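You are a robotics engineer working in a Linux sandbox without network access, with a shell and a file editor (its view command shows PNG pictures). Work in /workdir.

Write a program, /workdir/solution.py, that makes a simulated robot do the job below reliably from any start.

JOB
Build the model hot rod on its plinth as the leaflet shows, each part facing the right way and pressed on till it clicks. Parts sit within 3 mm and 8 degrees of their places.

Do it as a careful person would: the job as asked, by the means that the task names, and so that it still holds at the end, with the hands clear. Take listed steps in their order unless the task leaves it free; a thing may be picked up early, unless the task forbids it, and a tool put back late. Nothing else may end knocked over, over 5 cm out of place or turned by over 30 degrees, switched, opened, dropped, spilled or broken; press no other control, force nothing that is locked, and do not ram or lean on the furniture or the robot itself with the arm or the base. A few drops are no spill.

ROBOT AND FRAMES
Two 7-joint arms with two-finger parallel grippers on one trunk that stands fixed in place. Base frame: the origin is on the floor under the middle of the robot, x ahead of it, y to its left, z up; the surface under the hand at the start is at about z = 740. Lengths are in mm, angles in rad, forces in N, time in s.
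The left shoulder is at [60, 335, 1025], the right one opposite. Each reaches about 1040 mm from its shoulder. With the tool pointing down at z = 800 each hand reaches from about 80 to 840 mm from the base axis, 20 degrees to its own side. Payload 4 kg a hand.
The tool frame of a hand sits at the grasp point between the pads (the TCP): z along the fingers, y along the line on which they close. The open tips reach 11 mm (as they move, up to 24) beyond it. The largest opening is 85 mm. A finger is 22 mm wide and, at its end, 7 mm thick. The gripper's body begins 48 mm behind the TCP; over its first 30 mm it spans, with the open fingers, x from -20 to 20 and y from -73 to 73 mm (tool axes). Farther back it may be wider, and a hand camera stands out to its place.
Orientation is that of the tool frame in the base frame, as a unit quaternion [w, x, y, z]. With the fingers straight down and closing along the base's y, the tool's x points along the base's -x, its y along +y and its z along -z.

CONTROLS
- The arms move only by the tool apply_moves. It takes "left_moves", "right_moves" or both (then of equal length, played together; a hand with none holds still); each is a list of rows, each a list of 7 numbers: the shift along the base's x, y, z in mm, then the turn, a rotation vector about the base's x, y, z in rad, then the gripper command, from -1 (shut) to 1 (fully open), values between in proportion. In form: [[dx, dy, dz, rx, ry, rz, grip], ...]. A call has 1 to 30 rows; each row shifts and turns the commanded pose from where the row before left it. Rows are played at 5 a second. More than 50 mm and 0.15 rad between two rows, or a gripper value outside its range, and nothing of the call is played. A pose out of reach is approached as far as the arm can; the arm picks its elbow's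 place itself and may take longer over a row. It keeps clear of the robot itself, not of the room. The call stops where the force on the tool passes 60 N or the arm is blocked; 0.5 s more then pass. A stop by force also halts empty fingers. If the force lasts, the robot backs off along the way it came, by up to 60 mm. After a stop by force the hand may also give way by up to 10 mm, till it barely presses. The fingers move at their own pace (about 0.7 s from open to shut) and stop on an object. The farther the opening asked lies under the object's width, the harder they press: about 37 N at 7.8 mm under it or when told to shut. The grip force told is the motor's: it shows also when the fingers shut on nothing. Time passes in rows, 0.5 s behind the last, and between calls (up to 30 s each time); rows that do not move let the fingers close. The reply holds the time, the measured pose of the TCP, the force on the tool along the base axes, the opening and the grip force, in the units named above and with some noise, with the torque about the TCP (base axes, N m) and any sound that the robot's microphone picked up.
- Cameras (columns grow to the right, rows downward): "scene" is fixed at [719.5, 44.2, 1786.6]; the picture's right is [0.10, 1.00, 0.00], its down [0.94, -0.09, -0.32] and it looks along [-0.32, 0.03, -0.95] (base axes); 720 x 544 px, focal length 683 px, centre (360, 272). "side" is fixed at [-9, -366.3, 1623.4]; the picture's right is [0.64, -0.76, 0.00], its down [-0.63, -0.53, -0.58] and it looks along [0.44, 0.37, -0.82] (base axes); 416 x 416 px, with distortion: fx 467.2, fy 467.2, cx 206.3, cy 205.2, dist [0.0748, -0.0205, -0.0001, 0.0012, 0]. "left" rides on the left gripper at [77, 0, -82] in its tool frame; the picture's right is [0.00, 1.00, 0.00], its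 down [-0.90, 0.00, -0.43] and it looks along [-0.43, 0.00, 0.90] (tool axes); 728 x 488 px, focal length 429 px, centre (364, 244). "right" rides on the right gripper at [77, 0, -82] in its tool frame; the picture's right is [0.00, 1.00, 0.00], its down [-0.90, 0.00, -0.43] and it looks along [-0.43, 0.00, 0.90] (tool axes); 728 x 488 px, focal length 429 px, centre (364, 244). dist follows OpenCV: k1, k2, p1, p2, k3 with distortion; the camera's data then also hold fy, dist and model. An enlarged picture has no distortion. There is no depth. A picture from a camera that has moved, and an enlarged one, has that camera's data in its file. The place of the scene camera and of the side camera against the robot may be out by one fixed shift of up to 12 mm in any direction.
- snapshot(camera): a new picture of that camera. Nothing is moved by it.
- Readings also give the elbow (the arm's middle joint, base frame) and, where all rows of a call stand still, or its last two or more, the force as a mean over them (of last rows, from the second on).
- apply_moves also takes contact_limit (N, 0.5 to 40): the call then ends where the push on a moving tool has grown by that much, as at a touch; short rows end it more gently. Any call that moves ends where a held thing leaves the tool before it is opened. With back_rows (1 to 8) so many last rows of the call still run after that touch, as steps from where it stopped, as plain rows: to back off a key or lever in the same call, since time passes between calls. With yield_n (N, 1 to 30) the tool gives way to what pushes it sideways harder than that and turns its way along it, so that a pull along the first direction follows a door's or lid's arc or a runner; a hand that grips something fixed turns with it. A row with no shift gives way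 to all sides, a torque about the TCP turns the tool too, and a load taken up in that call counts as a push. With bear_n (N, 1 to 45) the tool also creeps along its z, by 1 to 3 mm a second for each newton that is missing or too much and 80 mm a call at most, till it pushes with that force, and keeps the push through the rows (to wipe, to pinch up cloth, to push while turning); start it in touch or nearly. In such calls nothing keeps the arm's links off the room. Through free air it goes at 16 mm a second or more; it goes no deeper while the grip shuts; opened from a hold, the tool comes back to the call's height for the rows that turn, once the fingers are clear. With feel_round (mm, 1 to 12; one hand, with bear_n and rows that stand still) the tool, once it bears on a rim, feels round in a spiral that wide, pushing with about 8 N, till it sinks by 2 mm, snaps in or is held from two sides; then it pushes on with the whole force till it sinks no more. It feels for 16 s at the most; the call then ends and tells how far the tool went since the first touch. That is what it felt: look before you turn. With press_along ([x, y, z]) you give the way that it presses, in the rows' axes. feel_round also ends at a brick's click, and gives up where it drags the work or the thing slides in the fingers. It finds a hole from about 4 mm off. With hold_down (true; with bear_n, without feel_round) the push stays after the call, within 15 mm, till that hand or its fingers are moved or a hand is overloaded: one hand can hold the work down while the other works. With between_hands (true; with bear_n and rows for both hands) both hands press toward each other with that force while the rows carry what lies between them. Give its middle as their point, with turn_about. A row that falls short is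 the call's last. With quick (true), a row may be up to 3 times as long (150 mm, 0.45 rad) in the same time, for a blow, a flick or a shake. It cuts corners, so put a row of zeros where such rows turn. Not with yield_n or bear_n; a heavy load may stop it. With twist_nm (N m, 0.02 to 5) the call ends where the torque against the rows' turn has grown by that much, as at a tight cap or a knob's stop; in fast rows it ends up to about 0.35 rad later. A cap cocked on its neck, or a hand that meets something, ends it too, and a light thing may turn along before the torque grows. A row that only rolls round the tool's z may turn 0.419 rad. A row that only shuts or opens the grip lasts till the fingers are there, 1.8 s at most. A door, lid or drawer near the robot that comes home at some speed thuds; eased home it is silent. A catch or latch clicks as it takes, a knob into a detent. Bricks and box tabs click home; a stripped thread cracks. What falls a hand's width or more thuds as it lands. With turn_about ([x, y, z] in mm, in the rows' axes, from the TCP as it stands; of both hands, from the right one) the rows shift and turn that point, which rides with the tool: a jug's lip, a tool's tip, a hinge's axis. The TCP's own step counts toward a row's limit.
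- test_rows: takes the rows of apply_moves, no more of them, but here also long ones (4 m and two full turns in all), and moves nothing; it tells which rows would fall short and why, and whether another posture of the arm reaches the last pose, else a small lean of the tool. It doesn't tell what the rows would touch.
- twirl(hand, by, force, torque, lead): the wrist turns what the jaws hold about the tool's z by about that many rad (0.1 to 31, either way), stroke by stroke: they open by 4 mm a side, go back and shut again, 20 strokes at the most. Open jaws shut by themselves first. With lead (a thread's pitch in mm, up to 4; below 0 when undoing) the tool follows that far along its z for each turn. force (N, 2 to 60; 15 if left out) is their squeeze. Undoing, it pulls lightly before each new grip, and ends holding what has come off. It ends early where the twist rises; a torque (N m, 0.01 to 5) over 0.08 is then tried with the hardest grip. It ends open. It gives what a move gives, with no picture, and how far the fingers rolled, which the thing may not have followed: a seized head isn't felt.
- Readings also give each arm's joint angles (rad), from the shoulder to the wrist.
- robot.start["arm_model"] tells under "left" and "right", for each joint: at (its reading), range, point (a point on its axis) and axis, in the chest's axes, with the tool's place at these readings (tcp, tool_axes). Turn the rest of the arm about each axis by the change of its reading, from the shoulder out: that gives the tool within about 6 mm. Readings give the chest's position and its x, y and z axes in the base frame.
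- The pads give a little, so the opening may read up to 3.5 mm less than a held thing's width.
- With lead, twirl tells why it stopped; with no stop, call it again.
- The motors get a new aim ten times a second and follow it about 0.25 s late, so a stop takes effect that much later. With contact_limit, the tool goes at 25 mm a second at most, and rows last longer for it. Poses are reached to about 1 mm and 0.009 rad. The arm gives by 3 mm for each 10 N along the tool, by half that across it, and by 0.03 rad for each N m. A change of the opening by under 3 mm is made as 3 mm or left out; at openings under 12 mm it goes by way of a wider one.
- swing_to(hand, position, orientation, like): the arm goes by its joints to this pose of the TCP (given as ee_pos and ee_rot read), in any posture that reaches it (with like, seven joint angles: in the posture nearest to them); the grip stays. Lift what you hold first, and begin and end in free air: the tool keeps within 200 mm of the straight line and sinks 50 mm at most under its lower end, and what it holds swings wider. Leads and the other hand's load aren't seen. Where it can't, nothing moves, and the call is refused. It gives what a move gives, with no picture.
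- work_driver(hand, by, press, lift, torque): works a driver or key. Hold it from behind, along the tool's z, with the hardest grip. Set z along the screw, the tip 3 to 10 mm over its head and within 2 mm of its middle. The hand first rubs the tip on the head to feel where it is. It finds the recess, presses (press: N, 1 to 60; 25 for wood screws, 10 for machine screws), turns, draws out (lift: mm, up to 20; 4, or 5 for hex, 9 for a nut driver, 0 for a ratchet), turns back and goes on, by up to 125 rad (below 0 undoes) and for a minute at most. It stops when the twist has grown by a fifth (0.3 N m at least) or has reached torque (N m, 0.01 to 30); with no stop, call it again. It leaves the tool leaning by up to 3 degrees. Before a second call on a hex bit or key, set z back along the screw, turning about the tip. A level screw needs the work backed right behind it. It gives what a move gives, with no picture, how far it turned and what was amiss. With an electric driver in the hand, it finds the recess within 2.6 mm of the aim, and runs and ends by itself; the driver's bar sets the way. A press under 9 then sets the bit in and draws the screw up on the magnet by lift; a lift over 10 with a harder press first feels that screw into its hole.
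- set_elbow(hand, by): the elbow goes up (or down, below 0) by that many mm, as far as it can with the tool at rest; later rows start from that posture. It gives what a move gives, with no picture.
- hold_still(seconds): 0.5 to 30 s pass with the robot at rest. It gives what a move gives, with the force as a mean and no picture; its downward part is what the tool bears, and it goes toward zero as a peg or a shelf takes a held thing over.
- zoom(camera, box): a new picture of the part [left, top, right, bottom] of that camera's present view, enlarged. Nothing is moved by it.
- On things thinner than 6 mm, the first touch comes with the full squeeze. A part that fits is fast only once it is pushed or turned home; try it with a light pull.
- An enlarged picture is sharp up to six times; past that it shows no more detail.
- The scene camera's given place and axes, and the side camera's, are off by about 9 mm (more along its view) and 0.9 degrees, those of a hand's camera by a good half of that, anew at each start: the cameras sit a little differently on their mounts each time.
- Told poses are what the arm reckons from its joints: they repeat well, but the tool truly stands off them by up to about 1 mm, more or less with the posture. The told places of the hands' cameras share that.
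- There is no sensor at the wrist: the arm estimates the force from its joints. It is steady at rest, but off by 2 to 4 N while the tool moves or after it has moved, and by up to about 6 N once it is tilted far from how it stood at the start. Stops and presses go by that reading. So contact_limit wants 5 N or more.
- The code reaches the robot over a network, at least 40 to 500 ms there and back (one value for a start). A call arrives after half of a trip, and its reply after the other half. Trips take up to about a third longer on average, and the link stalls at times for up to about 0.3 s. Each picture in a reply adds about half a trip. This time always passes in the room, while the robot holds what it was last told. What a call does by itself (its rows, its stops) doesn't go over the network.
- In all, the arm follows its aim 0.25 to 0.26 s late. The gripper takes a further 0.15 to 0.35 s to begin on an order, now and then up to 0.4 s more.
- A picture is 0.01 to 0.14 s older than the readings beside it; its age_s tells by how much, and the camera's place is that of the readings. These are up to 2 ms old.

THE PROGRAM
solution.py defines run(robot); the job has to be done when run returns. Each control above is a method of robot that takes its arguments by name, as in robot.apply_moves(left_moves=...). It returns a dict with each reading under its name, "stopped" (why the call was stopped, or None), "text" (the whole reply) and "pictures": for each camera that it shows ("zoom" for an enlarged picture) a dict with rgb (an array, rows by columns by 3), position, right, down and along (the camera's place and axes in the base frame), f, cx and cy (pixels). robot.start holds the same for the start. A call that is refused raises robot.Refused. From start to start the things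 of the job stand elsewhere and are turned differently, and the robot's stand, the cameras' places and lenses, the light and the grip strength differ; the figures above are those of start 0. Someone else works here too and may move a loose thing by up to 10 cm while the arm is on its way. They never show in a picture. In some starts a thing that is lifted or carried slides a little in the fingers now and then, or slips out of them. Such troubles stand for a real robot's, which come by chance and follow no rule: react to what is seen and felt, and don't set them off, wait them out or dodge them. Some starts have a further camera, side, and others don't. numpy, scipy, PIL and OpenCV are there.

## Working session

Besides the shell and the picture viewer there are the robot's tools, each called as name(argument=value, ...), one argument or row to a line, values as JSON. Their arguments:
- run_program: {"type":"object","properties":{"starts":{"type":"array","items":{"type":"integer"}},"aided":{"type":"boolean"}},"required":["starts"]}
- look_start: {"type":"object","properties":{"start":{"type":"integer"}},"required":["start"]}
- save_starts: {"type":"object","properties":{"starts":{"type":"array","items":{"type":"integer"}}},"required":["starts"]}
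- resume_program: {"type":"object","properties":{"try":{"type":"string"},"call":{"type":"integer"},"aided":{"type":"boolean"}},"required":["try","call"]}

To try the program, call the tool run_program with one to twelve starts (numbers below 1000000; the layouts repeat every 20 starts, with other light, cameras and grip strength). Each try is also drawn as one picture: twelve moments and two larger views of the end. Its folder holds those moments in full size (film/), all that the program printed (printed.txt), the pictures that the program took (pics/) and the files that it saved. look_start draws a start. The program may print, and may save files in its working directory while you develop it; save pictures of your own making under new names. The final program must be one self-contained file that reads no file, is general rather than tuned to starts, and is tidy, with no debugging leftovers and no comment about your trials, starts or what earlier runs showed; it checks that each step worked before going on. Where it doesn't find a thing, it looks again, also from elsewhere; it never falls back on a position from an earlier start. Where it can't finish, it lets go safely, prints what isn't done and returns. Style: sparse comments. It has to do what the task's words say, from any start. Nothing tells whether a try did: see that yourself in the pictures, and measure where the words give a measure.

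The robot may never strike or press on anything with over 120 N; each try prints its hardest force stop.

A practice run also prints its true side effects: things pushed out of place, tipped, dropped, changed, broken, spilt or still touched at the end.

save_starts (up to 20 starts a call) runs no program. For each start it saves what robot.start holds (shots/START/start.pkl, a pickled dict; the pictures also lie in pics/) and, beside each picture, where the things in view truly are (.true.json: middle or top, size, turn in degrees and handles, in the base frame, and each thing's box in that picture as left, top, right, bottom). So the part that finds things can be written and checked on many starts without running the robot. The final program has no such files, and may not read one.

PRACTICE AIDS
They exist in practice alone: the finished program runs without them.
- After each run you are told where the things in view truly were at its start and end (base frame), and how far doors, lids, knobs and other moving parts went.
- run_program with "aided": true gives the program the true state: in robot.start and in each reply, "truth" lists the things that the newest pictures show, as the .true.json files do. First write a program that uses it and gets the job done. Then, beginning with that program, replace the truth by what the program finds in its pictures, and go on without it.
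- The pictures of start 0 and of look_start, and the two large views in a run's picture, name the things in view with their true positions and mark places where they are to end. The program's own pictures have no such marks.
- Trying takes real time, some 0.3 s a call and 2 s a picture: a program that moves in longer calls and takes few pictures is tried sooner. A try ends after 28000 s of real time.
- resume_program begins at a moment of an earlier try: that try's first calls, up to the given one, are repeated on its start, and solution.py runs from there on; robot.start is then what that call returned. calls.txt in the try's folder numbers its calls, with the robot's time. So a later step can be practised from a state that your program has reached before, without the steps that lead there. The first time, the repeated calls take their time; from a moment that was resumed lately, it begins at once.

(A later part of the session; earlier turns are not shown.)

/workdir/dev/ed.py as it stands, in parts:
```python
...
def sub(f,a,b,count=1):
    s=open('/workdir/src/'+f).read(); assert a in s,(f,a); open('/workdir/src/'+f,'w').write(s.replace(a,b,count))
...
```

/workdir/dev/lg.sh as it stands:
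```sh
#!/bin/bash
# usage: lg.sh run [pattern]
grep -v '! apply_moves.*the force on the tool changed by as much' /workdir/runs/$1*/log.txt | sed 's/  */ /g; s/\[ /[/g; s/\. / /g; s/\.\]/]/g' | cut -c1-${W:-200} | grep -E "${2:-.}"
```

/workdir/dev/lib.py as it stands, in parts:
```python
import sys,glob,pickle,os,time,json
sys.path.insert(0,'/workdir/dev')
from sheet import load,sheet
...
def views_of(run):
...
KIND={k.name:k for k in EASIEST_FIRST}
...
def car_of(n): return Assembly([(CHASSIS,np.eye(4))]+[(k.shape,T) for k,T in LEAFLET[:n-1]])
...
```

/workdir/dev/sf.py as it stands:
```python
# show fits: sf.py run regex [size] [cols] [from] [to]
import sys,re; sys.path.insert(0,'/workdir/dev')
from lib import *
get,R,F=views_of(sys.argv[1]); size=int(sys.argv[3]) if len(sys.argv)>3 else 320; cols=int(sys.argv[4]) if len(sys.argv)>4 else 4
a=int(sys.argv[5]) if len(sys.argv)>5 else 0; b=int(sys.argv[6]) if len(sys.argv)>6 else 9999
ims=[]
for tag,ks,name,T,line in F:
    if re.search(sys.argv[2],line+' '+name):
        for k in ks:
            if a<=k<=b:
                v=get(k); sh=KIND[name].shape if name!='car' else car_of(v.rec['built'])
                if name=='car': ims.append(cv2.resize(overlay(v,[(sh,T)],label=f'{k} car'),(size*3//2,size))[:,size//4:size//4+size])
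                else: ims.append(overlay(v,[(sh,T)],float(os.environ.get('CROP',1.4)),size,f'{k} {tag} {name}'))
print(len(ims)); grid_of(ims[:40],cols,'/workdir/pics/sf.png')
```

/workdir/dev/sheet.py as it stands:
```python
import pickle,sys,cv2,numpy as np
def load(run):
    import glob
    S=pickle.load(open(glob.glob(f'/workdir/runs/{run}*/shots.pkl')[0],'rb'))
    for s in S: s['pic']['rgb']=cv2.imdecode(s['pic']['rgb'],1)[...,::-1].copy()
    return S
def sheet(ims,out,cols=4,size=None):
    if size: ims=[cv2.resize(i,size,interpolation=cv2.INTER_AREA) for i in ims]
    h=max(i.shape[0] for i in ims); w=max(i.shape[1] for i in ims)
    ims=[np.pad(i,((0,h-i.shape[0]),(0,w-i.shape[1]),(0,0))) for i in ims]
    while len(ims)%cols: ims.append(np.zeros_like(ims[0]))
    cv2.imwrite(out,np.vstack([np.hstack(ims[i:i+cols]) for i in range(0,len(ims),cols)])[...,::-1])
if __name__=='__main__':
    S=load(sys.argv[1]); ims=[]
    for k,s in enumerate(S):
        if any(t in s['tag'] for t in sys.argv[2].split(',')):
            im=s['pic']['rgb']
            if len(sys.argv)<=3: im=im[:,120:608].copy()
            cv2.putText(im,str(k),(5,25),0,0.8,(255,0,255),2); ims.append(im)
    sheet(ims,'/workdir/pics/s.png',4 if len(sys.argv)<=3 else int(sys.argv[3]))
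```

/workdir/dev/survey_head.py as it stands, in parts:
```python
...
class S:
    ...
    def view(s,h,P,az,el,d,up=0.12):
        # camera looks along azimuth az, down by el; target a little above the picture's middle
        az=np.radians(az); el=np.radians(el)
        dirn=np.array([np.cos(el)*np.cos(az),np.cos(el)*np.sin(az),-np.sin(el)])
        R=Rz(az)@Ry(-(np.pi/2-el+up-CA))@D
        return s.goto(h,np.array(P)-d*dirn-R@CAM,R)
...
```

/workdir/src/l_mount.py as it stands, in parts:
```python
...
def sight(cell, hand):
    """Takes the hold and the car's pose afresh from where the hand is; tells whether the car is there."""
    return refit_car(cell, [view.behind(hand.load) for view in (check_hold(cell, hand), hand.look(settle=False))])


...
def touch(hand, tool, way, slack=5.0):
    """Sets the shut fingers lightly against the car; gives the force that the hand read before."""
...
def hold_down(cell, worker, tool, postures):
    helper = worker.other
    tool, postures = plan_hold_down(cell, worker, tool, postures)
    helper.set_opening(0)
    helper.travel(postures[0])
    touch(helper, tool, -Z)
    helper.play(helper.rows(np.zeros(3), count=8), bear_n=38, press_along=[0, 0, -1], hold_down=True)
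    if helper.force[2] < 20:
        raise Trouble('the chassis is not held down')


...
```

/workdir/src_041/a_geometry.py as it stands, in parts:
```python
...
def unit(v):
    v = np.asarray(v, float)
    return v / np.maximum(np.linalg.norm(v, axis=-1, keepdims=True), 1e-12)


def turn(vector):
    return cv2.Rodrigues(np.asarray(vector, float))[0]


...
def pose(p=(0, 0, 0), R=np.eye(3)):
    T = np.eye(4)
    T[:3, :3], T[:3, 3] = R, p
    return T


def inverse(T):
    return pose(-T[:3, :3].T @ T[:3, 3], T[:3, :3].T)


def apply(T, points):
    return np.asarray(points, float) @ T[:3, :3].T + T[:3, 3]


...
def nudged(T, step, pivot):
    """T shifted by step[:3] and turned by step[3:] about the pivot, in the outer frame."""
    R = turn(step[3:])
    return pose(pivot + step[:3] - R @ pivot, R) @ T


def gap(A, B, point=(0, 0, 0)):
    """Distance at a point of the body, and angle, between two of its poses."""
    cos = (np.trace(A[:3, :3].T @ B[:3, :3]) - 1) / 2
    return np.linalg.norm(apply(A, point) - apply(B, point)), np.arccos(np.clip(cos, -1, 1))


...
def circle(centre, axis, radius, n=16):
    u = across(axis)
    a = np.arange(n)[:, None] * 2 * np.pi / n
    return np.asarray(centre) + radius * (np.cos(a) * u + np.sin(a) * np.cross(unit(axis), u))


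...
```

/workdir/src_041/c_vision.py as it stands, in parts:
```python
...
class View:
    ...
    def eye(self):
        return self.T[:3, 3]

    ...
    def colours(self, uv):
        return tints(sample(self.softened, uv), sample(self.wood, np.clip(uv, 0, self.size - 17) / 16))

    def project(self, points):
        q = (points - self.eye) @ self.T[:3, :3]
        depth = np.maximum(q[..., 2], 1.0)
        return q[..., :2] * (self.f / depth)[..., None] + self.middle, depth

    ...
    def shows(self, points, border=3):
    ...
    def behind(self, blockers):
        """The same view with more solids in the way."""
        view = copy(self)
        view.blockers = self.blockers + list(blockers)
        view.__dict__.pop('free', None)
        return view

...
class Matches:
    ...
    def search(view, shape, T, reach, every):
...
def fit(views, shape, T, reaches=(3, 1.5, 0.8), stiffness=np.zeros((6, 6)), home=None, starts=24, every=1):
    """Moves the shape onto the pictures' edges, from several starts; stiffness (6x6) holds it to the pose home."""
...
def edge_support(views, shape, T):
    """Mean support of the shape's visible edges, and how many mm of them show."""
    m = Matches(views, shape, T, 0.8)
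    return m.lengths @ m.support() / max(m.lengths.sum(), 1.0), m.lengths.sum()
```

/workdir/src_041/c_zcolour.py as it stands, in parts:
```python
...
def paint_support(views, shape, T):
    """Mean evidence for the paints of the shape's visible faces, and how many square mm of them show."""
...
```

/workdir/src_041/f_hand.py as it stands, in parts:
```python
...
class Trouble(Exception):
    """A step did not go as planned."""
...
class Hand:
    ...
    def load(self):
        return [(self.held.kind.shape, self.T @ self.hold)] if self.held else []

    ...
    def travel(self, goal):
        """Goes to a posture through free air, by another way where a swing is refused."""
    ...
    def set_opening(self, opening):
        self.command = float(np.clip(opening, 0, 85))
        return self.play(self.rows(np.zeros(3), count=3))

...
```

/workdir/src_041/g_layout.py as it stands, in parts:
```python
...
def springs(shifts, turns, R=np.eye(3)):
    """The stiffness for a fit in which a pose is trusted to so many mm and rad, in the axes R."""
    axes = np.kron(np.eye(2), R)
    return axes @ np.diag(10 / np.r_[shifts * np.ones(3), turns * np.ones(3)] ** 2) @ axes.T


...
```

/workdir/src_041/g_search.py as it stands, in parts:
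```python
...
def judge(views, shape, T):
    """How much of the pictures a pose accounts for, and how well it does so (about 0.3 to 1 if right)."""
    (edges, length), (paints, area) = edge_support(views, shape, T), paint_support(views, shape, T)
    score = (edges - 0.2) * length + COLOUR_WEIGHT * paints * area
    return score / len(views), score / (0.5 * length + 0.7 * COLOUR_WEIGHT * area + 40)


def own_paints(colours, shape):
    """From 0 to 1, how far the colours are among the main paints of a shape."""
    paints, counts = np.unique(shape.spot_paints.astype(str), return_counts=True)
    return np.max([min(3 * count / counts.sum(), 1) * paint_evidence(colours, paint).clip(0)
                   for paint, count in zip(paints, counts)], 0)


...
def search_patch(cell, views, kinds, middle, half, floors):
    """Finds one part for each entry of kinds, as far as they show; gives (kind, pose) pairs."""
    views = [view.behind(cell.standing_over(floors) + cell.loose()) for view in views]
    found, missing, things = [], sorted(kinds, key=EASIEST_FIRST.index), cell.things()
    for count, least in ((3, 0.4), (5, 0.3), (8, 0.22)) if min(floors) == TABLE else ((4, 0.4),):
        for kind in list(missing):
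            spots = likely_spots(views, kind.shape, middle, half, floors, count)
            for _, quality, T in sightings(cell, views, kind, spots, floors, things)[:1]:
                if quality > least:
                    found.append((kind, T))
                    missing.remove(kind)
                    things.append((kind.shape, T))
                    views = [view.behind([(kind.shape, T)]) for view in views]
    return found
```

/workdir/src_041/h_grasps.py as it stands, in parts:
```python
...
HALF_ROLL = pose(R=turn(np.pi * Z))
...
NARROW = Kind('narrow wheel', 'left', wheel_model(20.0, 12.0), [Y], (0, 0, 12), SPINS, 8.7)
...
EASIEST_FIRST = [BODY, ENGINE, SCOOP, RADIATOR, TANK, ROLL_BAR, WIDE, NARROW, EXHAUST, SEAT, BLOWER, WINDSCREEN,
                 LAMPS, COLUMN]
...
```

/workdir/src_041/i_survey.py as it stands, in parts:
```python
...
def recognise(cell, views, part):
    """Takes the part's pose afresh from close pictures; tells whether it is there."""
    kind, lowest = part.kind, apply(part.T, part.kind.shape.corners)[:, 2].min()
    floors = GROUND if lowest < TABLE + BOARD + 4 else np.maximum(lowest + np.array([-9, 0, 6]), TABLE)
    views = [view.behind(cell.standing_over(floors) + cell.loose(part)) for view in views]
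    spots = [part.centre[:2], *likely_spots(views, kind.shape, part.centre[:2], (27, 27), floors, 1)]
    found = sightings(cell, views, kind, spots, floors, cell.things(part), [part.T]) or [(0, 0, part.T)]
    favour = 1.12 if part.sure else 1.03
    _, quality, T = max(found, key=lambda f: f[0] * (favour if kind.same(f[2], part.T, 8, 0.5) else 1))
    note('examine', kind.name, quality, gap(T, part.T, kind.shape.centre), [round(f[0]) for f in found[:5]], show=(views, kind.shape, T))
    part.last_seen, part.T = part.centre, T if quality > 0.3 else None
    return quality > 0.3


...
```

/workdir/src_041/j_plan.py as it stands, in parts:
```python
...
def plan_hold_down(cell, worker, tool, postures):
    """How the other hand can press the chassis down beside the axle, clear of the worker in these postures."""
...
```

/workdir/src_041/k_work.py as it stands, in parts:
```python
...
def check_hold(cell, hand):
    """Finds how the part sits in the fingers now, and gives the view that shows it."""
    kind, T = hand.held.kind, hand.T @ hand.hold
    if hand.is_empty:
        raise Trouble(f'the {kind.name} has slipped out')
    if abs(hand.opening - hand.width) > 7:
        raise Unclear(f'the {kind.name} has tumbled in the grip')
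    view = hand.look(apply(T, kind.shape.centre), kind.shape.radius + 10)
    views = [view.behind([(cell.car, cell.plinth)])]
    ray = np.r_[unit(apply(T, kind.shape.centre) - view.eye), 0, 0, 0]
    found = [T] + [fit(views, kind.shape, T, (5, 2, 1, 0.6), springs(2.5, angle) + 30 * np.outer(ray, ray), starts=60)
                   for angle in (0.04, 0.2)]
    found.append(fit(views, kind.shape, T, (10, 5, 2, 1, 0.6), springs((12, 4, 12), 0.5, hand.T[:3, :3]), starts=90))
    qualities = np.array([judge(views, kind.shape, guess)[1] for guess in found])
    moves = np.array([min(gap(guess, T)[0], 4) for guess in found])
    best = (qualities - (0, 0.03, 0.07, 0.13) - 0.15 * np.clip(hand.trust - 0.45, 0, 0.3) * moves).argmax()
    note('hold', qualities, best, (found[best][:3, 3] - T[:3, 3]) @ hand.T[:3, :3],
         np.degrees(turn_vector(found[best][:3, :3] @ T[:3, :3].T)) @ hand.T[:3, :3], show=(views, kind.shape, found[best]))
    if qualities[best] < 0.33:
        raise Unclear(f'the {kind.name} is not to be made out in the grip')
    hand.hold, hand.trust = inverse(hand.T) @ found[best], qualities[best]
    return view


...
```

```bash
cd /workdir && CROP=1.7 python3 dev/sf.py 042_start402 'examine narrow|hold.*narrow' 300 4 22 37; dev/lg.sh 042_start402 | awk '$1>=505 && $1<=946' | grep -Ev 'carry|fed 7|MISSED|off \[|hold \[|car 0' | cut -c1-170
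```

```text
11
506 t1088 r703 v70 TROUBLE the narrow wheel does not go onto its peg 
520 t1118 r719 v71 fed 1.56 [0.61 0.65 1.56] [-1.7 -0.5 7.5]
523 t1124 r721 v71 plan narrow wheel right 8.98 up [1 0 0] tilt 0.00 w 39.90 room 12.00 None
530 t1132 r728 v73 examine narrow wheel 0.83 (2.97 0.10) (337 336 323 323 323)
530 t1132 r728 v73 plan narrow wheel right 8.99 up [1 -0 -0] tilt 0.05 w 39.90 room 12.00 None
535 t1143 r731 v73 grip 39.40 39.90 28.70 [1.2 -0.7 1.3]
543 t1154 r738 v75 press plan 3.50 0.33 45.86
548 t1167 r743 v75 fed -0.22 [0.17 0.51 -0.22] [-0.2 0.3 0.2]
671 t1425 r896 v89 TROUBLE the narrow wheel does not go onto its peg 
684 t1452 r912 v90 fed 2.15 [-0.15 -0.02 2.15] [-1.9 -0.4 6.1]
689 t1463 r916 v90 noway no way to take the narrow wheel
689 t1463 r916 v90 plan narrow wheel right 29.31 up [1 0 0] tilt 30.00 w 39.90 room 12.00 [-0 -0 1]
696 t1475 r921 v92 examine narrow wheel 0.69 (0.22 0.10) (301 300 277 277 275)
696 t1475 r922 v92 plan narrow wheel right 29.10 up [1 0 -0] tilt 30.09 w 39.90 room 12.00 [-0 -0 1]
701 t1487 r925 v92 grip 39.40 39.90 28.60 [1.3 2.1 0.2]
711 t1514 r940 v93 fed -0.75 [-0.12 -0.33 -0.75] [3.2 1 4 ]
716 t1526 r944 v93 plan narrow wheel left 18.73 up [0 0 1] tilt 67.50 w 39.90 room 7.57 None
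726 t1546 r952 v95 examine narrow wheel 0.89 (0.90 3.14) (330 328 326 296 294)
726 t1546 r953 v95 plan narrow wheel left 48.77 up [0 -0 -1] tilt 44.95 w 39.90 room 9.38 [1 0 0]
737 t1569 r960 v97 examine narrow wheel 1.00 (0.85 1.36) (346 343 343 310 310)
737 t1569 r962 v97 plan narrow wheel left 48.42 up [0 0 -1] tilt 44.93 w 39.90 room 9.12 [1 0 0]
742 t1581 r965 v97 grip 39.80 39.90 28.80 [1.1 0.3 1.8]
751 t1605 r976 v98 fed 2.69 [0.03 0.22 2.69] [-1.8 0.2 3.3]
754 t1610 r978 v98 plan narrow wheel left 8.23 up [1 0 0] tilt 0.00 w 39.90 room 12.00 None
763 t1626 r984 v100 examine narrow wheel 0.89 (5.30 0.11) (346 346 345 320 288)
763 t1626 r984 v100 plan narrow wheel left 8.01 up [1 0 -0] tilt 0.12 w 39.90 room 12.00 None
768 t1637 r986 v100 grip 39.40 39.90 28.40 [1.5 -0.7 0.6]
776 t1646 r993 v102 press plan 19.37 2.93 17.12
783 t1665 r1004 v102 fed -1.54 [0.01 0.21 -1.54] [1.1 -0.4 1.4]
793 t1688 r1018 v104 fed 1.14 [-0.2 -1.13 -0.15] [4.6 -2.8 -1.9]
797 t1694 r1022 v104 press [7.9 9.2 3.9 6.4] [0.4 -4.1 0.2] 39.40
801 t1696 r1026 v106 on peg? [-0.11 -0.14 1.29] 1.46
811 t1712 r1033 v108 sits narrow wheel False 0.97 [-0.5 0.1 1.8][1 -1 0]
813 t1718 r1034 v108 press plan -2 0.10 0.00
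815 t1722 r1037 v108 press plan 15.84 2.68 17.16
822 t1740 r1041 v108 fed -0.27 [0.47 0.21 -0.27] [1.1 -0.7 0.4]
826 t1751 r1046 v108 fed 2.13 [0.3 -2.18 0.4 ] [-1.1 -4.5 0.7]
830 t1757 r1050 v108 press [8.5 10.7 13.5 2.8] [0.1 -1.7 -0.2] 0.00
840 t1770 r1056 v110 sits narrow wheel False 0.96 [-0.5 0.1 1.7][0 -2 0]
843 t1779 r1059 v110 press plan -2 0.10 0.00
845 t1782 r1061 v110 press plan 15.85 2.66 17.18
852 t1799 r1066 v110 fed -0.70 [-0.39 0.13 -0.7 ] [1.3 -0.3 1 ]
858 t1814 r1073 v110 fed 1.97 [-0.1 -1.98 0.17] [0 -5.2 0.9]
862 t1820 r1077 v110 press [8 8.6 -0.2 3.4] [0.7 -3.5 -0.5] 0.00
872 t1833 r1083 v112 sits narrow wheel False 0.98 [-0.7 -0.1 2 ][-1 -2 0]
872 t1833 r1083 v112 MOUNTED narrow wheel False True [481 167.1]
872 t1833 r1083 v112 TROUBLE the narrow wheel has not clicked on 
885 t1856 r1091 v115 sits narrow wheel False 0.97 [-0.6 -0.2 2 ][-1 -2 -0]
885 t1856 r1091 v115 press plan -2 0.34 0.00
887 t1862 r1094 v115 press plan 15.85 2.65 17.18
894 t1877 r1098 v115 fed -0.52 [0.03 -0.36 -0.52] [1.8 0.5 0.3]
900 t1892 r1105 v115 fed 2.33 [0.34 -2.47 0.31] [0.4 -6.7 2.1]
904 t1898 r1108 v115 press [7.2 9.5 1.5 3.6] [0.1 -4.4 -0.1] 0.00
914 t1910 r1114 v117 sits narrow wheel False 0.98 [-0.6 -0.1 1.9][-1 -2 0]
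916 t1916 r1116 v117 press plan -2 0.09 0.00
918 t1920 r1118 v117 press plan 15.85 2.61 17.19
925 t1935 r1122 v117 fed -0.65 [0.64 -0.44 -0.65] [1.2 -2.9 2.2]
929 t1947 r1128 v117 fed 1.75 [0.65 -2.02 -0.03] [-0.4 -5.7 -0.6]
936 t1956 r1134 v117 ! apply_moves None snap
936 t1957 r1134 v117 press [8.8 0.2 2.1 6 9.5 13 14.2] [-3 -14.1 2.4] 0.00
946 t1970 r1141 v119 sits narrow wheel True 0.98 [-0.1 -0.1 0.3][-0 0 -0]
946 t1970 r1141 v119 MOUNTED narrow wheel True True [486.1 175.8]
946 t1970 r1141 v119 == checkpoint m2
```

View /workdir/pics/sf.png

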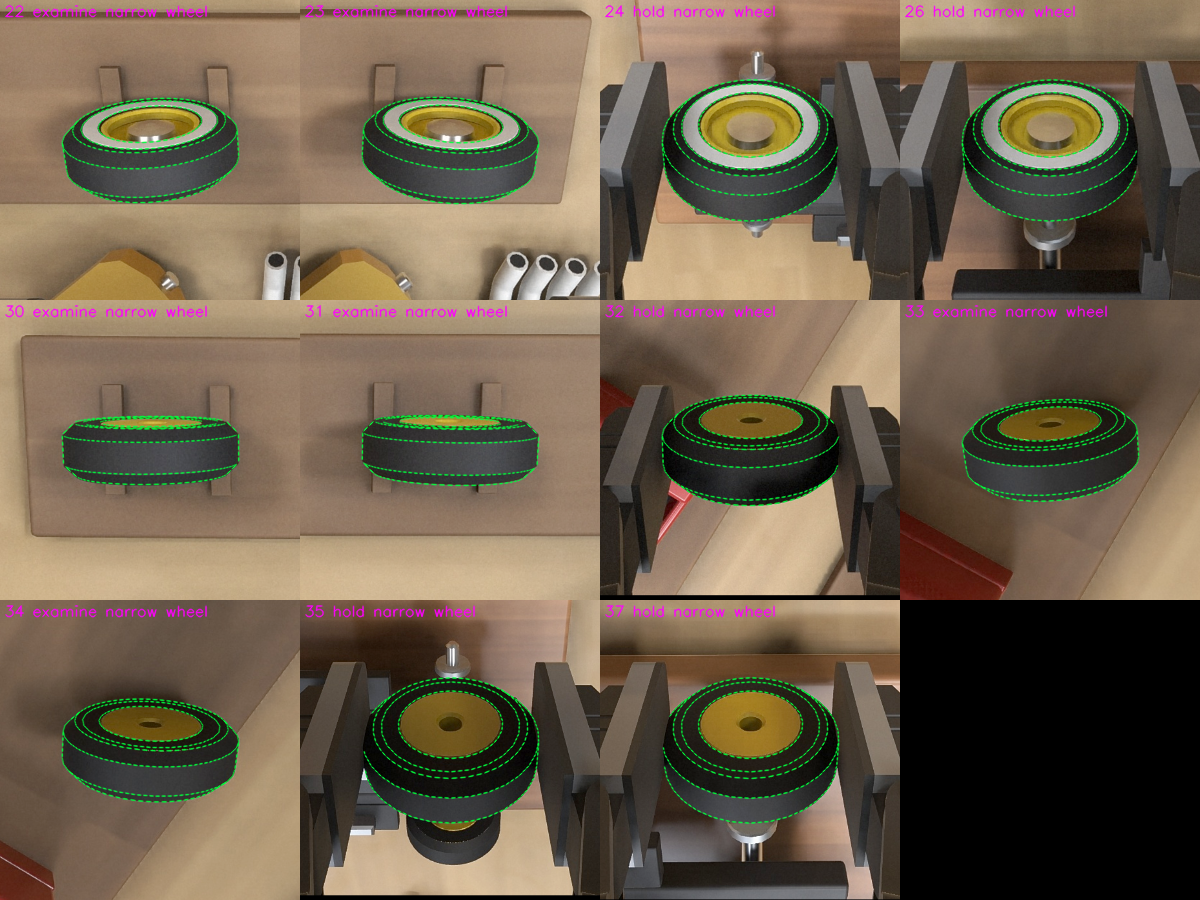

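```bash
cd /workdir && cat dev/lib.py && cat > /tmp/flip1.py <<'EOF'
import sys; sys.path.insert(0,'/workdir/dev')
from lib import *
get,R,F=views_of('042_start402')
k=NARROW; c=k.shape.centre
flip=nudged(np.eye(4),np.r_[0,0,0,np.pi*Y],c)
for tag,ks,name,T,line in F:
    if name=='narrow wheel' and tag in('examine','hold') and ks[0]<40:
        vs=[get(j) for j in ks]
        out=[]
        for U in (T,T@flip):
            U=fit(vs,k.shape,U,(1.5,0.8)); out+= [judge(vs,k.shape,U),edge_support(vs,k.shape,U),paint_support(vs,k.shape,U)]
        print(tag,ks,np.round(out[:3],2).ravel(),'|',np.round(out[3:],2).ravel())
EOF
python3 /tmp/flip1.py
```

```text
import sys,glob,pickle,os,time,json
sys.path.insert(0,'/workdir/dev')
from sheet import load,sheet
for _f in sorted(glob.glob('/workdir/src/*.py')): exec(compile(open(_f).read(),_f,'exec'))
def note(*a,show=None): print(*[round(x,2) if isinstance(x,float) else x for x in a])
np.set_printoptions(precision=2,suppress=True,linewidth=200)
def overlay(view,items,crop=None,size=None,label='',flip=False):
    im=(255*(view.rgb/255.)**0.8).astype('u1')
    pts=[]
    for shape,T in items:
        k=visible_edges(view,shape,T); P=apply(T,shape.edge_points[k]); t=shape.tangents[k]@T[:3,:3].T*shape.lengths[k,None]*0.3
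        pts.append((view.project(P-t)[0],view.project(P+t)[0]))
    s=1; o=np.zeros(2)
    if crop is not None:
        uv=view.project(np.vstack([apply(T,sh.corners) for sh,T in items]))[0]; c=(uv.min(0)+uv.max(0))/2; r=(uv.max(0)-uv.min(0)).max()/2*crop
        s=size/2/r; o=c-r
        im=cv2.warpAffine(im,np.array([[s,0,-o[0]*s],[0,s,-o[1]*s]]),(size,size),flags=cv2.INTER_LINEAR)
    for A,B in pts:
        for a,b in zip((A-o)*s*16,(B-o)*s*16): cv2.line(im,tuple(a.astype(int).tolist()),tuple(b.astype(int).tolist()),(0,255,60),1,cv2.LINE_AA,4)
    if flip: im=im[::-1,::-1].copy()
    cv2.putText(im,label,(4,16),0,0.5,(255,0,255),1,cv2.LINE_AA)
    return im
def yawpose(p,deg): return pose(p,turn(Z*np.radians(deg)))
class H_:
    def __init__(s,name): s.name=name; s.correction=np.eye(4); s.wood=np.array([127.,100,76])
def loadv(run,tags=None):
    S=load(run); hands={h:H_(h) for h in HANDS}; out=[]
    for k,s in enumerate(S):
        if tags and not any(s['tag'].startswith(t) for t in tags): continue
        im=s['pic']['rgb']
        if im.shape[1]>800: s['pic']['rgb']=stitched([[im[:488,:728],im[:488,728:]],[im[488:,:728],im[488:,728:]]])
        v=View(s['pic'],s['corr']); v.hand=hands[s['hand']]; v.tool=s['tool']; v.tag=s['tag']; v.number=k; v.rec=s
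        v.blockers=[(fingers(round(s['opening'])),s['tool'])]; out.append(v)
    return out,hands
def pp(T): return str(T[:3,3].round(1))+str(np.degrees(turn_vector(T[:3,:3])).round(2))
def ortho(v,T,O,U,V,ur,vr,k=8,grid=5,label=''):
    u=np.arange(ur[0],ur[1],1/k); w=np.arange(vr[1],vr[0],-1/k)
    P=np.array(O,float)+u[None,:,None]*np.array(U,float)+w[:,None,None]*np.array(V,float)
    im=sample(v.rgb,v.project(apply(T,P))[0]); im=(255*(im/255.)**0.8).astype('u1'); g=im.copy()
    for a in np.arange(np.ceil(ur[0]/grid)*grid,ur[1],grid):
        x=int(round((a-ur[0])*k)); cv2.line(g,(x,0),(x,9999),(0,255,255),1)
    for a in np.arange(np.ceil(vr[0]/grid)*grid,vr[1],grid):
        y=int(round((vr[1]-a)*k)); cv2.line(g,(0,y),(9999,y),(0,255,255),1)
    im=cv2.addWeighted(im,0.7,g,0.3,0)
    for a in np.arange(np.ceil(ur[0]/grid/2)*grid*2,ur[1],grid*2): cv2.putText(im,f'{a:.0f}',(int((a-ur[0])*k)-8,12),0,0.4,(255,255,0),1)
    for a in np.arange(np.ceil(vr[0]/grid/2)*grid*2,vr[1],grid*2): cv2.putText(im,f'{a:.0f}',(0,int((vr[1]-a)*k)+4),0,0.4,(255,255,0),1)
    cv2.putText(im,label,(30,im.shape[0]-6),0,0.5,(255,0,255),1)
    return im
class Cc: pass
def scene(st):
    """calibrated mat views of a start, by side, and the layout"""
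    f=f'/workdir/dev/scene{st}.pkl'
    run={6:'010',0:'010'}.get(st,RUNS.get(st,'011'))+f'_start{st}'
    V,H=loadv(run)
    if not os.path.exists(f):
        views=V[:6]; c=Cc()
        g=sweep(views, CHASSIS, (480, 40), (240, 330), np.arange(0, 360, 4), 4); T=best_of((rough_support(views,CHASSIS,T),T) for T in g)[1]
        g=sweep(views, STAND, T[:2, 3] + (190, 0), (130, 200), np.arange(-24, 25, 3), 4); S=best_of((rough_support(views,STAND,T),T) for T in g)[1]
        c.plinth=calibrate([v for v in V[6:] if v.tag!='mat' and v.size[0]>800],T)[0]
        for v in V: v.T=v.told@v.hand.correction
        c.stand=best_fit(views,STAND,[S])[1]; c.boards=[]
        for side in (1,-1):
            M=find_board(c,views,MAT,c.plinth[:2,3]+(20,290*side),(130,150),np.arange(-9,10,3))
            vs=[v for v in V if v.tag=='mat' and (v.hand.name=='left')==(side>0)]
            if edge_support(vs,MAT,M)[1]>1000: M=best_fit(vs,MAT,[M])[1]
            c.boards.append((MAT,M))
            c.boards.append((RACK,find_board(c,vs+views,RACK,M[:2,3]+(-175,0),(60,130),np.arange(-36,37,4))))
        pickle.dump(dict(plinth=c.plinth,stand=c.stand,boards=[T for _,T in c.boards],corr={h:H[h].correction for h in H}),open(f,'wb'))
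    L=pickle.load(open(f,'rb')); c=Cc(); c.plinth,c.stand=L['plinth'],L['stand']; c.boards=list(zip((MAT,RACK,MAT,RACK),L['boards'])); c.parts=[]
    for v in V: v.T=v.told@L['corr'][v.hand.name]
    c.views={h:[v for v in V if v.tag=='mat' and v.hand.name==h] for h in HANDS}; c.mats=dict(zip(HANDS,L['boards'][::2]))
    for h in HANDS:
        g=table_grid(c.plinth[:2,3],(120,400),10); px=[on_grid(v,v.softened,g,TABLE)[on_grid(v,v.free,g,TABLE)>0] for v in V[:6] if v.hand.name==h]
        H[h].wood=np.median(np.vstack(px),0)
    c.truth={}
    for j in glob.glob(f'/workdir/shots/{st%20}/pics/*.true.json'):
        for t in json.load(open(j))['things']: c.truth[(t['name'],tuple(t['centre']))]=t
    c.truth=list(c.truth.values())
    return c
RUNS={}
_src=open('/workdir/dev/dev.py').read()
exec(_src[_src.index("class _Counting"):_src.index("def checkpoint")]); exec(_src[_src.index("def restore"):_src.index("_travel=")]); import pickle as _pk; _N=[0]; _CELL=[None]
class NoRobot:
    start=None; Refused=RuntimeError
def state(run,name): return restore(NoRobot(),glob.glob(f'/workdir/runs/{run}*/state_{name}.pkl')[0])
def _all(f):
    out=[]
    with open(f,'rb') as h:
        while True:
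            try: out.append(pickle.load(h))
            except EOFError: return out
def views_of(run):
    d=glob.glob(f'/workdir/runs/{run}'+'*'*(run[-1]!='/'))[0]; R=_all(d+'/views.pkl') if os.path.exists(d+'/views.pkl') else []; cache={}
    def get(k):
        if k not in cache:
            s=R[k]; v=View(dict(s['pic'],rgb=cv2.imdecode(s['pic']['rgb'],1)[...,::-1]),s['corr']); v.hand=H_(s['hand']); v.hand.correction=s['corr']
            if s['wood'] is not None: v.hand.wood=s['wood']
            v.tool=s['tool']; v.rec=s; v.number=k
            v.blockers=[(fingers(round(s['opening'])),s['tool']),(gripper(round(s['other'][1])),s['other'][0])]; cache[k]=v
        return cache[k]
    return get,R,(_all(d+'/fits.pkl') if os.path.exists(d+'/fits.pkl') else [])
KIND={k.name:k for k in EASIEST_FIRST}
@lru_cache(None)
def car_of(n): return Assembly([(CHASSIS,np.eye(4))]+[(k.shape,T) for k,T in LEAFLET[:n-1]])
def grid_of(ims,cols,out):
    h,w=ims[0].shape[:2]; ims=ims+[np.zeros_like(ims[0])]*(-len(ims)%cols)
    cv2.imwrite(out,np.vstack([np.hstack(ims[i:i+cols]) for i in range(0,len(ims),cols)])[...,::-1])
examine [22, 23] [ 338.87    1.09    0.81  953.08    0.61 1263.41] | [ 262.81    0.98    0.77  789.91    0.5  1222.15]
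hold [24] [296.2    0.93   0.8  425.66   0.44 766.39] | [213.06   0.78   0.75 344.08   0.26 731.97]
hold [26] [292.52   0.93   0.8  421.74   0.43 765.42] | [217.08   0.8    0.77 341.46   0.26 729.21]
examine [30, 31] [229.97   0.9    0.67 819.48   0.79 762.8 ] | [197.18   0.89   0.68 672.25   0.79 779.22]
hold [32] [233.7    0.74   0.71 452.75   0.04 596.63] | [235.86   0.86   0.8  369.86   0.19 581.77]
examine [33, 34] [ 266.37    0.85    0.71  959.9     0.32 1230.65] | [ 272.22    1.01    0.8   796.73    0.46 1198.63]
hold [35] [193.87   0.61   0.66 425.66  -0.04 774.58] | [215.42   0.79   0.77 344.08   0.24 733.06]
hold [37] [193.77   0.61   0.67 429.58  -0.06 774.53] | [213.7    0.78   0.77 344.08   0.2  734.36]
hold [39] [185.09   0.58   0.65 423.05  -0.06 772.68] | [210.69   0.77   0.75 341.46   0.25 732.38]
```

```bash
cd /workdir && cat > /tmp/flip2.py <<'EOF'
import sys; sys.path.insert(0,'/workdir/dev')
from lib import *
out=[]
runs=sorted(glob.glob('/workdir/runs/039_*')+glob.glob('/workdir/runs/04*_*'))
for d in runs[int(sys.argv[1])::2]:
    run=d.split('/')[-1]; get,R,F=views_of(run); prev=None
    for tag,ks,name,T,line in F:
        if tag=='examine' or (tag=='hold' and prev=='examine'):
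            k=KIND[name]
            if len(k.twins)==2: continue
            vs=[get(j) for j in ks]
            if tag=='hold': vs=[v.behind([(car_of(v.rec['built']),v.rec['plinth'])]) for v in vs]
            if tag=='hold' or k.round:
                U=T@nudged(np.eye(4),np.r_[0,0,0,np.pi*(Y if k.round else Z)],k.shape.centre*(1,1,1) if k.round else np.zeros(3))
                U=fit(vs,k.shape,U,(1.5,0.8) if k.round else (4,2,1,0.6),springs(2.5,0.04))
                out.append((run,tag,name,ks,*judge(vs,k.shape,T),*judge(vs,k.shape,U)))
        if tag in('examine','hold'): prev=tag
    pickle.dump(out,open(f'/tmp/flip2_{sys.argv[1]}.pkl','wb'))
EOF
(OMP_NUM_THREADS=1 python3 /tmp/flip2.py 0 & OMP_NUM_THREADS=1 python3 /tmp/flip2.py 1; wait) 2>&1 | tail -5
cat > /tmp/flip3.py <<'EOF'
import pickle,numpy as np
o=pickle.load(open('/tmp/flip2_0.pkl','rb'))+pickle.load(open('/tmp/flip2_1.pkl','rb'))
for key in sorted({(r[2],r[1]) for r in o}):
    rs=[r for r in o if (r[2],r[1])==key]; a=np.array([r[4:] for r in rs]); dq=a[:,1]-a[:,3]; ds=1-a[:,2]/a[:,0]
    print(key,len(rs),'dq',np.sort(dq)[:6].round(2),np.median(dq).round(2),'ds',np.sort(ds)[:4].round(2),np.median(ds).round(2),[(rs[i][0][-3:],rs[i][3][0]) for i in np.argsort(dq)[:3]])
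EOF
python3 /tmp/flip3.py
```

```text
('air scoop', 'hold') 38 dq [0.29 0.29 0.33 0.33 0.33 0.33] 0.37 ds [0.33 0.37 0.45 0.5 ] 0.57 [('404', 91), ('309', 95), ('403', 97)]
('blower', 'hold') 31 dq [0.02 0.02 0.02 0.02 0.03 0.05] 0.15 ds [0.11 0.13 0.13 0.13] 0.19 [('300', 178), ('403', 89), ('405', 86)]
('body', 'hold') 27 dq [0.18 0.22 0.23 0.23 0.26 0.26] 0.3 ds [0.27 0.3  0.31 0.32] 0.39 [('405', 156), ('302', 138), ('258', 145)]
('engine block', 'hold') 27 dq [0.09 0.12 0.12 0.12 0.13 0.13] 0.14 ds [0.07 0.07 0.08 0.09] 0.19 [('316', 55), ('315', 62), ('258', 69)]
('exhaust', 'hold') 96 dq [0.1  0.11 0.15 0.15 0.16 0.17] 0.39 ds [0.16 0.2  0.24 0.27] 0.55 [('316', 105), ('315', 70), ('246', 85)]
('headlamp bar', 'hold') 72 dq [-0.06 -0.05 -0.04 -0.04 -0.03 -0.02] 0.14 ds [-0.14 -0.11 -0.09 -0.07] 0.23 [('313', 112), ('312', 110), ('247', 104)]
('narrow wheel', 'examine') 86 dq [-0.17 -0.17 -0.17 -0.15 -0.   -0.  ] 0.09 ds [-0.08 -0.05 -0.04 -0.02] 0.21 [('402', 90), ('402', 71), ('402', 52)]
('narrow wheel', 'hold') 81 dq [-0.26 -0.17 -0.17 -0.16 -0.12 -0.01] 0.1 ds [-0.21 -0.12 -0.12 -0.09] 0.22 [('402', 92), ('402', 73), ('402', 35)]
('radiator', 'hold') 57 dq [0.01 0.05 0.06 0.07 0.07 0.1 ] 0.2 ds [-0.01  0.03  0.06  0.07] 0.31 [('310', 128), ('244', 134), ('406', 138)]
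('seat', 'hold') 109 dq [0.29 0.29 0.29 0.31 0.31 0.32] 0.53 ds [0.37 0.43 0.45 0.47] 0.75 [('405', 175), ('302', 174), ('401', 156)]
('steering column', 'hold') 57 dq [0.04 0.1  0.15 0.15 0.16 0.17] 0.31 ds [0.11 0.13 0.22 0.23] 0.4 [('319', 156), ('246', 156), ('403', 147)]
('wide wheel', 'examine') 58 dq [-0.01  0.    0.02  0.03  0.04  0.05] 0.09 ds [0.07 0.12 0.13 0.14] 0.21 [('303', 42), ('303', 37), ('303', 47)]
('wide wheel', 'hold') 57 dq [0.   0.01 0.02 0.02 0.03 0.03] 0.09 ds [0.13 0.14 0.15 0.16] 0.23 [('401', 40), ('315', 54), ('244', 40)]
```

```bash
cd /workdir && cat > /tmp/flip4.py <<'EOF'
import sys; sys.path.insert(0,'/workdir/dev')
from lib import *
out=[]
runs=sorted(glob.glob('/workdir/runs/039_*')+glob.glob('/workdir/runs/04*_*'))
for d in runs[int(sys.argv[1])::2]:
    run=d.split('/')[-1]; get,R,F=views_of(run); last={}
    for f in F:
        if f[0]=='examine': last[f[2]]=f
    for name in ('headlamp bar','radiator','blower','engine block','steering column'):
        tag,ks,name,T,line=last[name]; k=KIND[name]
        vs=[get(j) for j in ks]
        U=fit(vs,k.shape,T@HALF_ROLL,(4,2,1,0.6),springs(2.5,0.08))
        out.append((run,tag,name,ks,*judge(vs,k.shape,T),*judge(vs,k.shape,U)))
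    pickle.dump(out,open(f'/tmp/flip2_{sys.argv[1]}.pkl','wb'))
EOF
mkdir -p /tmp/keep; cp /tmp/flip2_?.pkl /tmp/keep/; (OMP_NUM_THREADS=1 python3 /tmp/flip4.py 0 & OMP_NUM_THREADS=1 python3 /tmp/flip4.py 1; wait) 2>&1 | tail -5; python3 /tmp/flip3.py
```

```text
('blower', 'examine') 27 dq [0.1  0.11 0.11 0.12 0.13 0.13] 0.14 ds [0.14 0.15 0.16 0.16] 0.19 [('313', 91), ('308', 84), ('400', 101)]
('engine block', 'examine') 27 dq [0.03 0.05 0.05 0.06 0.06 0.07] 0.1 ds [0.04 0.06 0.06 0.07] 0.12 [('251', 62), ('244', 54), ('404', 54)]
('headlamp bar', 'examine') 27 dq [0.18 0.18 0.19 0.19 0.19 0.2 ] 0.22 ds [0.28 0.3  0.3  0.31] 0.37 [('402', 199), ('405', 132), ('251', 117)]
('radiator', 'examine') 27 dq [-0.05 -0.03 -0.03 -0.03 -0.03 -0.03] -0.01 ds [0.09 0.11 0.12 0.13] 0.18 [('319', 138), ('246', 131), ('314', 127)]
('steering column', 'examine') 27 dq [0.27 0.3  0.3  0.34 0.35 0.35] 0.38 ds [0.39 0.53 0.53 0.53] 0.61 [('316', 167), ('258', 154), ('314', 147)]
```

```bash
cd /workdir && for d in runs/039_* runs/04*_*; do grep -H ' examine ' $d/log.txt | python3 -c "
import sys,re
for l in sys.stdin:
    m=re.search(r'examine ([a-z ]+) ([\d.]+) \(([\d.]+) ([\d.]+)\) \((.*)\)',l)
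    if m and float(m[4])>1 and 'wheel' not in m[1] and m[1] not in ('tank','roll bar','windscreen'): print(l[5:17],l.split()[3],m[0])
"; done | head -50
cat > /tmp/ww.py <<'EOF'
import sys; sys.path.insert(0,'/workdir/dev')
from lib import *
def ring_stat(view,shape,T):
    radius,width=shape.high[0],shape.high[2]
    side = apply(inverse(T), view.eye)[2] > width / 2
    facing = abs(unit(view.eye - apply(T, side*width*Z)) @ T[:3, 2])
    ring, hub = (apply(T, circle(side * width * Z, Z, share * radius, 32)) for share in (0.685, 0.5))
    seen = view.shows(ring) & view.shows(hub)
    if seen.sum()<8: return None
    c=view.colours(view.project(np.array([hub, ring]))[0])[:, seen, 2]
    return side,facing,np.median(c[1]-c[0]),np.median(c[1])
out=[]
for d in sorted(glob.glob('/workdir/runs/039_*')+glob.glob('/workdir/runs/04*_*')):
    run=d.split('/')[-1]; get,R,F=views_of(run); done=set()
    for tag,ks,name,T,line in F:
        if 'wheel' in name:
            for j in ks:
                r=ring_stat(get(j),KIND[name].shape,T)
                if r: out.append((run[-3:],j,tag,*r))
pickle.dump(out,open('/tmp/ww.pkl','wb'))
for side in (True,False):
    for lo,hi in ((0,.1),(.1,.2),(.2,.3),(.3,.5),(.5,1.1)):
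        rs=[r for r in out if r[3]==side and lo<=r[4]<hi and not (r[0]=='402' and 29<r[1]<93)]
        if rs:
            a=np.array([r[5:] for r in rs]); print(side,lo,len(rs),np.percentile(a[:,0],[0,5,50,95,100]),np.percentile(a[:,1],[0,5,50,95,100]))
print([ (r[1],round(r[4],2),round(r[5],2)) for r in out if r[0]=='402' and 29<r[1]<93][:12])
EOF
python3 /tmp/ww.py
```

```text
039_start247 v107 examine headlamp bar 0.69 (18.75 1.57) (190 188 166 163 151)
040_start301 v92 examine air scoop 0.02 (18.91 2.99) (4 -8 -17 -25 -33)
040_start305 v99 examine air scoop 0.03 (15.69 2.75) (6 3 1 -28 -29)
True 0 17 [-0.02 -0.02  0.05  0.14  0.17] [-0.52 -0.32 -0.05  0.24  0.25]
True 0.1 28 [0.04 0.08 0.32 0.4  0.42] [-0.05  0.05  0.28  0.41  0.53]
True 0.2 62 [0.35 0.38 0.46 0.52 0.54] [0.1  0.16 0.34 0.6  0.69]
True 0.3 248 [0.26 0.45 0.53 0.63 0.73] [-0.18 -0.    0.32  0.79  1.04]
True 0.5 269 [0.3  0.4  0.56 0.69 0.76] [-0.06  0.1   0.41  0.81  0.94]
False 0.1 1 [-1.19 -1.19 -1.19 -1.19 -1.19] [-1.38 -1.38 -1.38 -1.38 -1.38]
False 0.3 6 [-1.36 -1.35 -1.27 -1.15 -1.15] [-1.56 -1.54 -1.35 -1.24 -1.22]
False 0.5 20 [-1.63 -1.62 -1.36 -1.03 -0.99] [-1.75 -1.71 -1.3  -0.5  -0.47]
[(30, np.float64(0.08), np.float32(-0.29)), (31, np.float64(0.09), np.float32(-0.4)), (32, np.float64(0.35), np.float32(-1.35)), (33, np.float64(0.33), np.float32(-1.05)), (34, np.float64(0.34), np.float32(-1.11)), (35, np.float64(0.63), np.float32(-1.64)), (37, np.float64(0.63), np.float32(-1.35)), (39, np.float64(0.63), np.float32(-1.34)), (41, np.float64(0.63), np.float32(-1.37)), (43, np.float64(0.62), np.float32(-1.29)), (45, np.float64(0.62), np.float32(-1.35)), (47, np.float64(0.62), np.float32(-1.32))]
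```

```bash
cd /workdir && cat > /tmp/e2.py <<'EOF'
import sys; sys.path.insert(0,'/workdir/dev')
from ed import *
sub('g_search.py','''def own_paints(colours, shape):''','''def right_way_round(views, kind, T, likely):
    """A wheel's faces have much the same edges: the ring round the hub tells them apart, if it shows."""
    if not kind.round:
        return T
    radius, _, width = kind.shape.high
    evidence = 0.01 * T[:3, 2] @ likely[:3, 2]
    for view in views:
        eye = apply(inverse(T), view.eye)
        outer = eye[2] > width / 2
        rings = np.array([apply(T, circle(outer * width * Z, Z, share * radius, 32)) for share in (0.5, 0.685)])
        seen = view.shows(rings[0]) & view.shows(rings[1])
        if abs(unit(eye - outer * width * Z)[2]) > 0.15 and seen.sum() > 8:
            hub, ring = view.colours(view.project(rings)[0])[:, seen, 2]
            evidence += (np.median(ring - hub) + 0.4) * (1 if outer else -1)
    return T if evidence >= 0 else T @ pose(width * Z, turn(np.pi * X))


def own_paints(colours, shape):''')
sub('g_search.py','''                    found.append((kind, T))
''','''                    found.append((kind, right_way_round(views, kind, T, T)))
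''')
sub('i_survey.py','''part.centre, T if quality > 0.3 else None''','''part.centre, right_way_round(views, kind, T, part.T) if quality > 0.3 else None''')
sub('k_work.py','''inverse(hand.T) @ found[best], qualities[best]''','''inverse(hand.T) @ right_way_round(views, kind, found[best], T), qualities[best]''')
EOF
python3 /tmp/e2.py; cat > /tmp/ww2.py <<'EOF'
import sys; sys.path.insert(0,'/workdir/dev')
from lib import *
bad=0;n=0
for d in sorted(glob.glob('/workdir/runs/039_*')+glob.glob('/workdir/runs/04*_*')):
    run=d.split('/')[-1]; get,R,F=views_of(run)
    S=pickle.load(open(d+'/state_m0.pkl','rb'))
    for i,T,_,_ in S['parts']:
        k=EASIEST_FIRST[i]
        if k.round and T is not None:
            vs=[get(j) for j in (range(14,18) if k is NARROW else range(18,22))]
            U=T@pose(k.shape.high[2]*Z,turn(np.pi*X)); n+=1
            a,b=(right_way_round(vs,k,V,V)[:3,2]@T[:3,2] for V in (T,U))
            if a<0 or b<0: print(run,k.name,a,b)
    for tag,ks,name,T,line in F:
        if 'wheel' in name and right_way_round([get(j) for j in ks],KIND[name],T,T)[:3,2]@T[:3,2]<0: bad+=1; print(run[-3:],tag[0],ks[0],end='; ')
print(n,bad)
EOF
python3 /tmp/ww2.py; N=1,40 W=200 dev/seg.sh 042_start406 m0 'carry'
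```

```text
039_start246 wide wheel -1.0000000000000002 -1.0000000000000002
040_start302 narrow wheel -1.0000000000000002 -1.0000000000000002
040_start319 narrow wheel -1.0 -1.0
041_start314 narrow wheel -0.9999999999999992 -0.9999999999999992
402 h 32; 402 e 33; 402 h 35; 402 h 37; 402 h 39; 402 h 41; 402 h 43; 402 h 45; 402 h 47; 402 h 49; 402 h 51; 402 e 52; 402 h 54; 402 h 56; 402 h 58; 402 h 60; 402 h 62; 402 h 64; 402 h 66; 402 h 68; 402 h 70; 402 e 71; 402 h 73; 402 h 75; 402 h 77; 402 h 79; 402 h 81; 402 h 83; 402 h 85; 402 h 87; 402 h 89; 402 e 90; 402 h 92; 042_start406 narrow wheel -0.9999999999999997 -0.9999999999999997
108 33
116 v22 plan narrow wheel left 10.95 up [1 -0 -0] tilt 15.10 w 39.90 room 12.00 None
123 v24 examine narrow wheel 1.04 (0.39 0.10) (416 416 416 365 364)
123 v24 plan narrow wheel left 10.83 up [1 0 -0] tilt 15.01 w 39.90 room 12.00 None
128 v24 grip 39.20 39.90 35.60 [1.3 0.7 -0.4]
134 v25 hold [0.53 0.94 0.94 0.92] 1 [0.38 -0.15 0.29] [0.02 0.08 0.09]
135 v26 car 0.51 (0.51) [0.4 -0.57 -0.03] [0.01 -0 0.02]
135 v26 press plan 1.65 1.59 31.52
141 v26 fed -1.24 [-0.19 0.1 -1.24] [1 0.2 0.6]
144 v26 TROUBLE the left hand did not get through: stopped in row 3 (left hand): the force on the tool changed by as much as was asked; the commanded pose now lies on the row's line, as far 
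155 v27 hold [0.81 0.94 0.94 0.94] 1 [0.08 0.25 0.03] [0.02 0.12 0.08]
158 v27 fed 1.85 [-0.22 0.22 1.85] [-0.2 -0.6 4.9]
161 v27 plan narrow wheel left 8.01 up [1 0 0] tilt 0.00 w 39.90 room 12.00 None
169 v29 examine narrow wheel 0.98 (0.79 0.10) (379 378 330 330 330)
169 v29 plan narrow wheel left 7.95 up [1 0 0] tilt 0.03 w 39.90 room 12.00 None
174 v29 grip 39.20 39.90 35.30 [0.5 0.1 -0.2]
180 v30 hold [0.41 0.9 0.91 0.94] 1 [-0.32 -1 -0.22] [0.01 -0.41 -0.07]
181 v31 car 0.18 (0.17 0.18 0.14) [-2 -3.9 0 ] [-0.01 0 -1.07]
196 v33 refused [-0.58 0.45 -1.28 1.6 -1.06 0.27 2.26] [0.31 0.26 -0.87 1.38 -2.72 -1.49 1.97]
213 v34 refused [0.37 0.37 -0.44 1.77 -0.93 -0.11 -0.2 ] [0.41 0.43 -0.17 2 0.12 0.72 -1.47]
222 v35 hold [0.42 0.91 0.91 0.93] 1 [-0.44 -0.29 -0.32] [0 0.04 -0.05]
223 v36 car 0.50 (0.50) [1.13 -1.01 0.7 ] [-0.05 -0.05 0.02]
223 v36 press plan 3.52 1.56 45.81
229 v36 fed -0.69 [-0.69 0.38 -0.69] [0.8 -0.9 0.3]
234 v37 hold [0.94 0.94 0.94 0.95] 0 [0 0 0] [0 0 0]
235 v38 car 0.49 (0.49 0.47 0.44) [-0.25 -0.11 -0.22] [-0.01 -0.01 -0.16]
237 v38 off [0 0] [0 0 0] [0.12 -0.43 -0.23] [-0.6 -0.8 0.6] tilt 0.38
242 v38 fed 1.84 [1.45 1.17 0.67] [4.4 7.5 -0.8]
244 v38 ! apply_moves None snap
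244 v38 press [13.4 16.3] [8.6 12.9 -0.8] 39.20
253 v39 car 0.48 (0.48 0.45 0.42) [-0.02 -0.13 0.18] [-0.01 0.07 0.02]
255 v40 sits narrow wheel True 0.96 [-0 0 0.3][0 0 0]
255 v40 MOUNTED narrow wheel True True [402.4 25.5]
```

```bash
cd /workdir && cat > /tmp/e3.py <<'EOF'
import sys; sys.path.insert(0,'/workdir/dev')
from ed import *
sub('l_mount.py','''    helper = worker.other
    tool, postures = plan_hold_down(cell, worker, tool, postures)
    helper.set_opening(0)
    helper.travel(postures[0])
    touch(helper, tool, -Z)
''','''    helper, plinth = worker.other, cell.plinth
    tool, postures = plan_hold_down(cell, worker, tool, postures)
    helper.set_opening(0)
    helper.travel(postures[0])
    touch(helper, tool, -Z)
    if worker.held and not (sight(cell, worker) and gap(plinth, cell.plinth)[0] < 6):
        raise Trouble('the car has been moved')
''')
EOF
python3 /tmp/e3.py && ./mk.sh dev/xr.py
```

```text
(no output)
```

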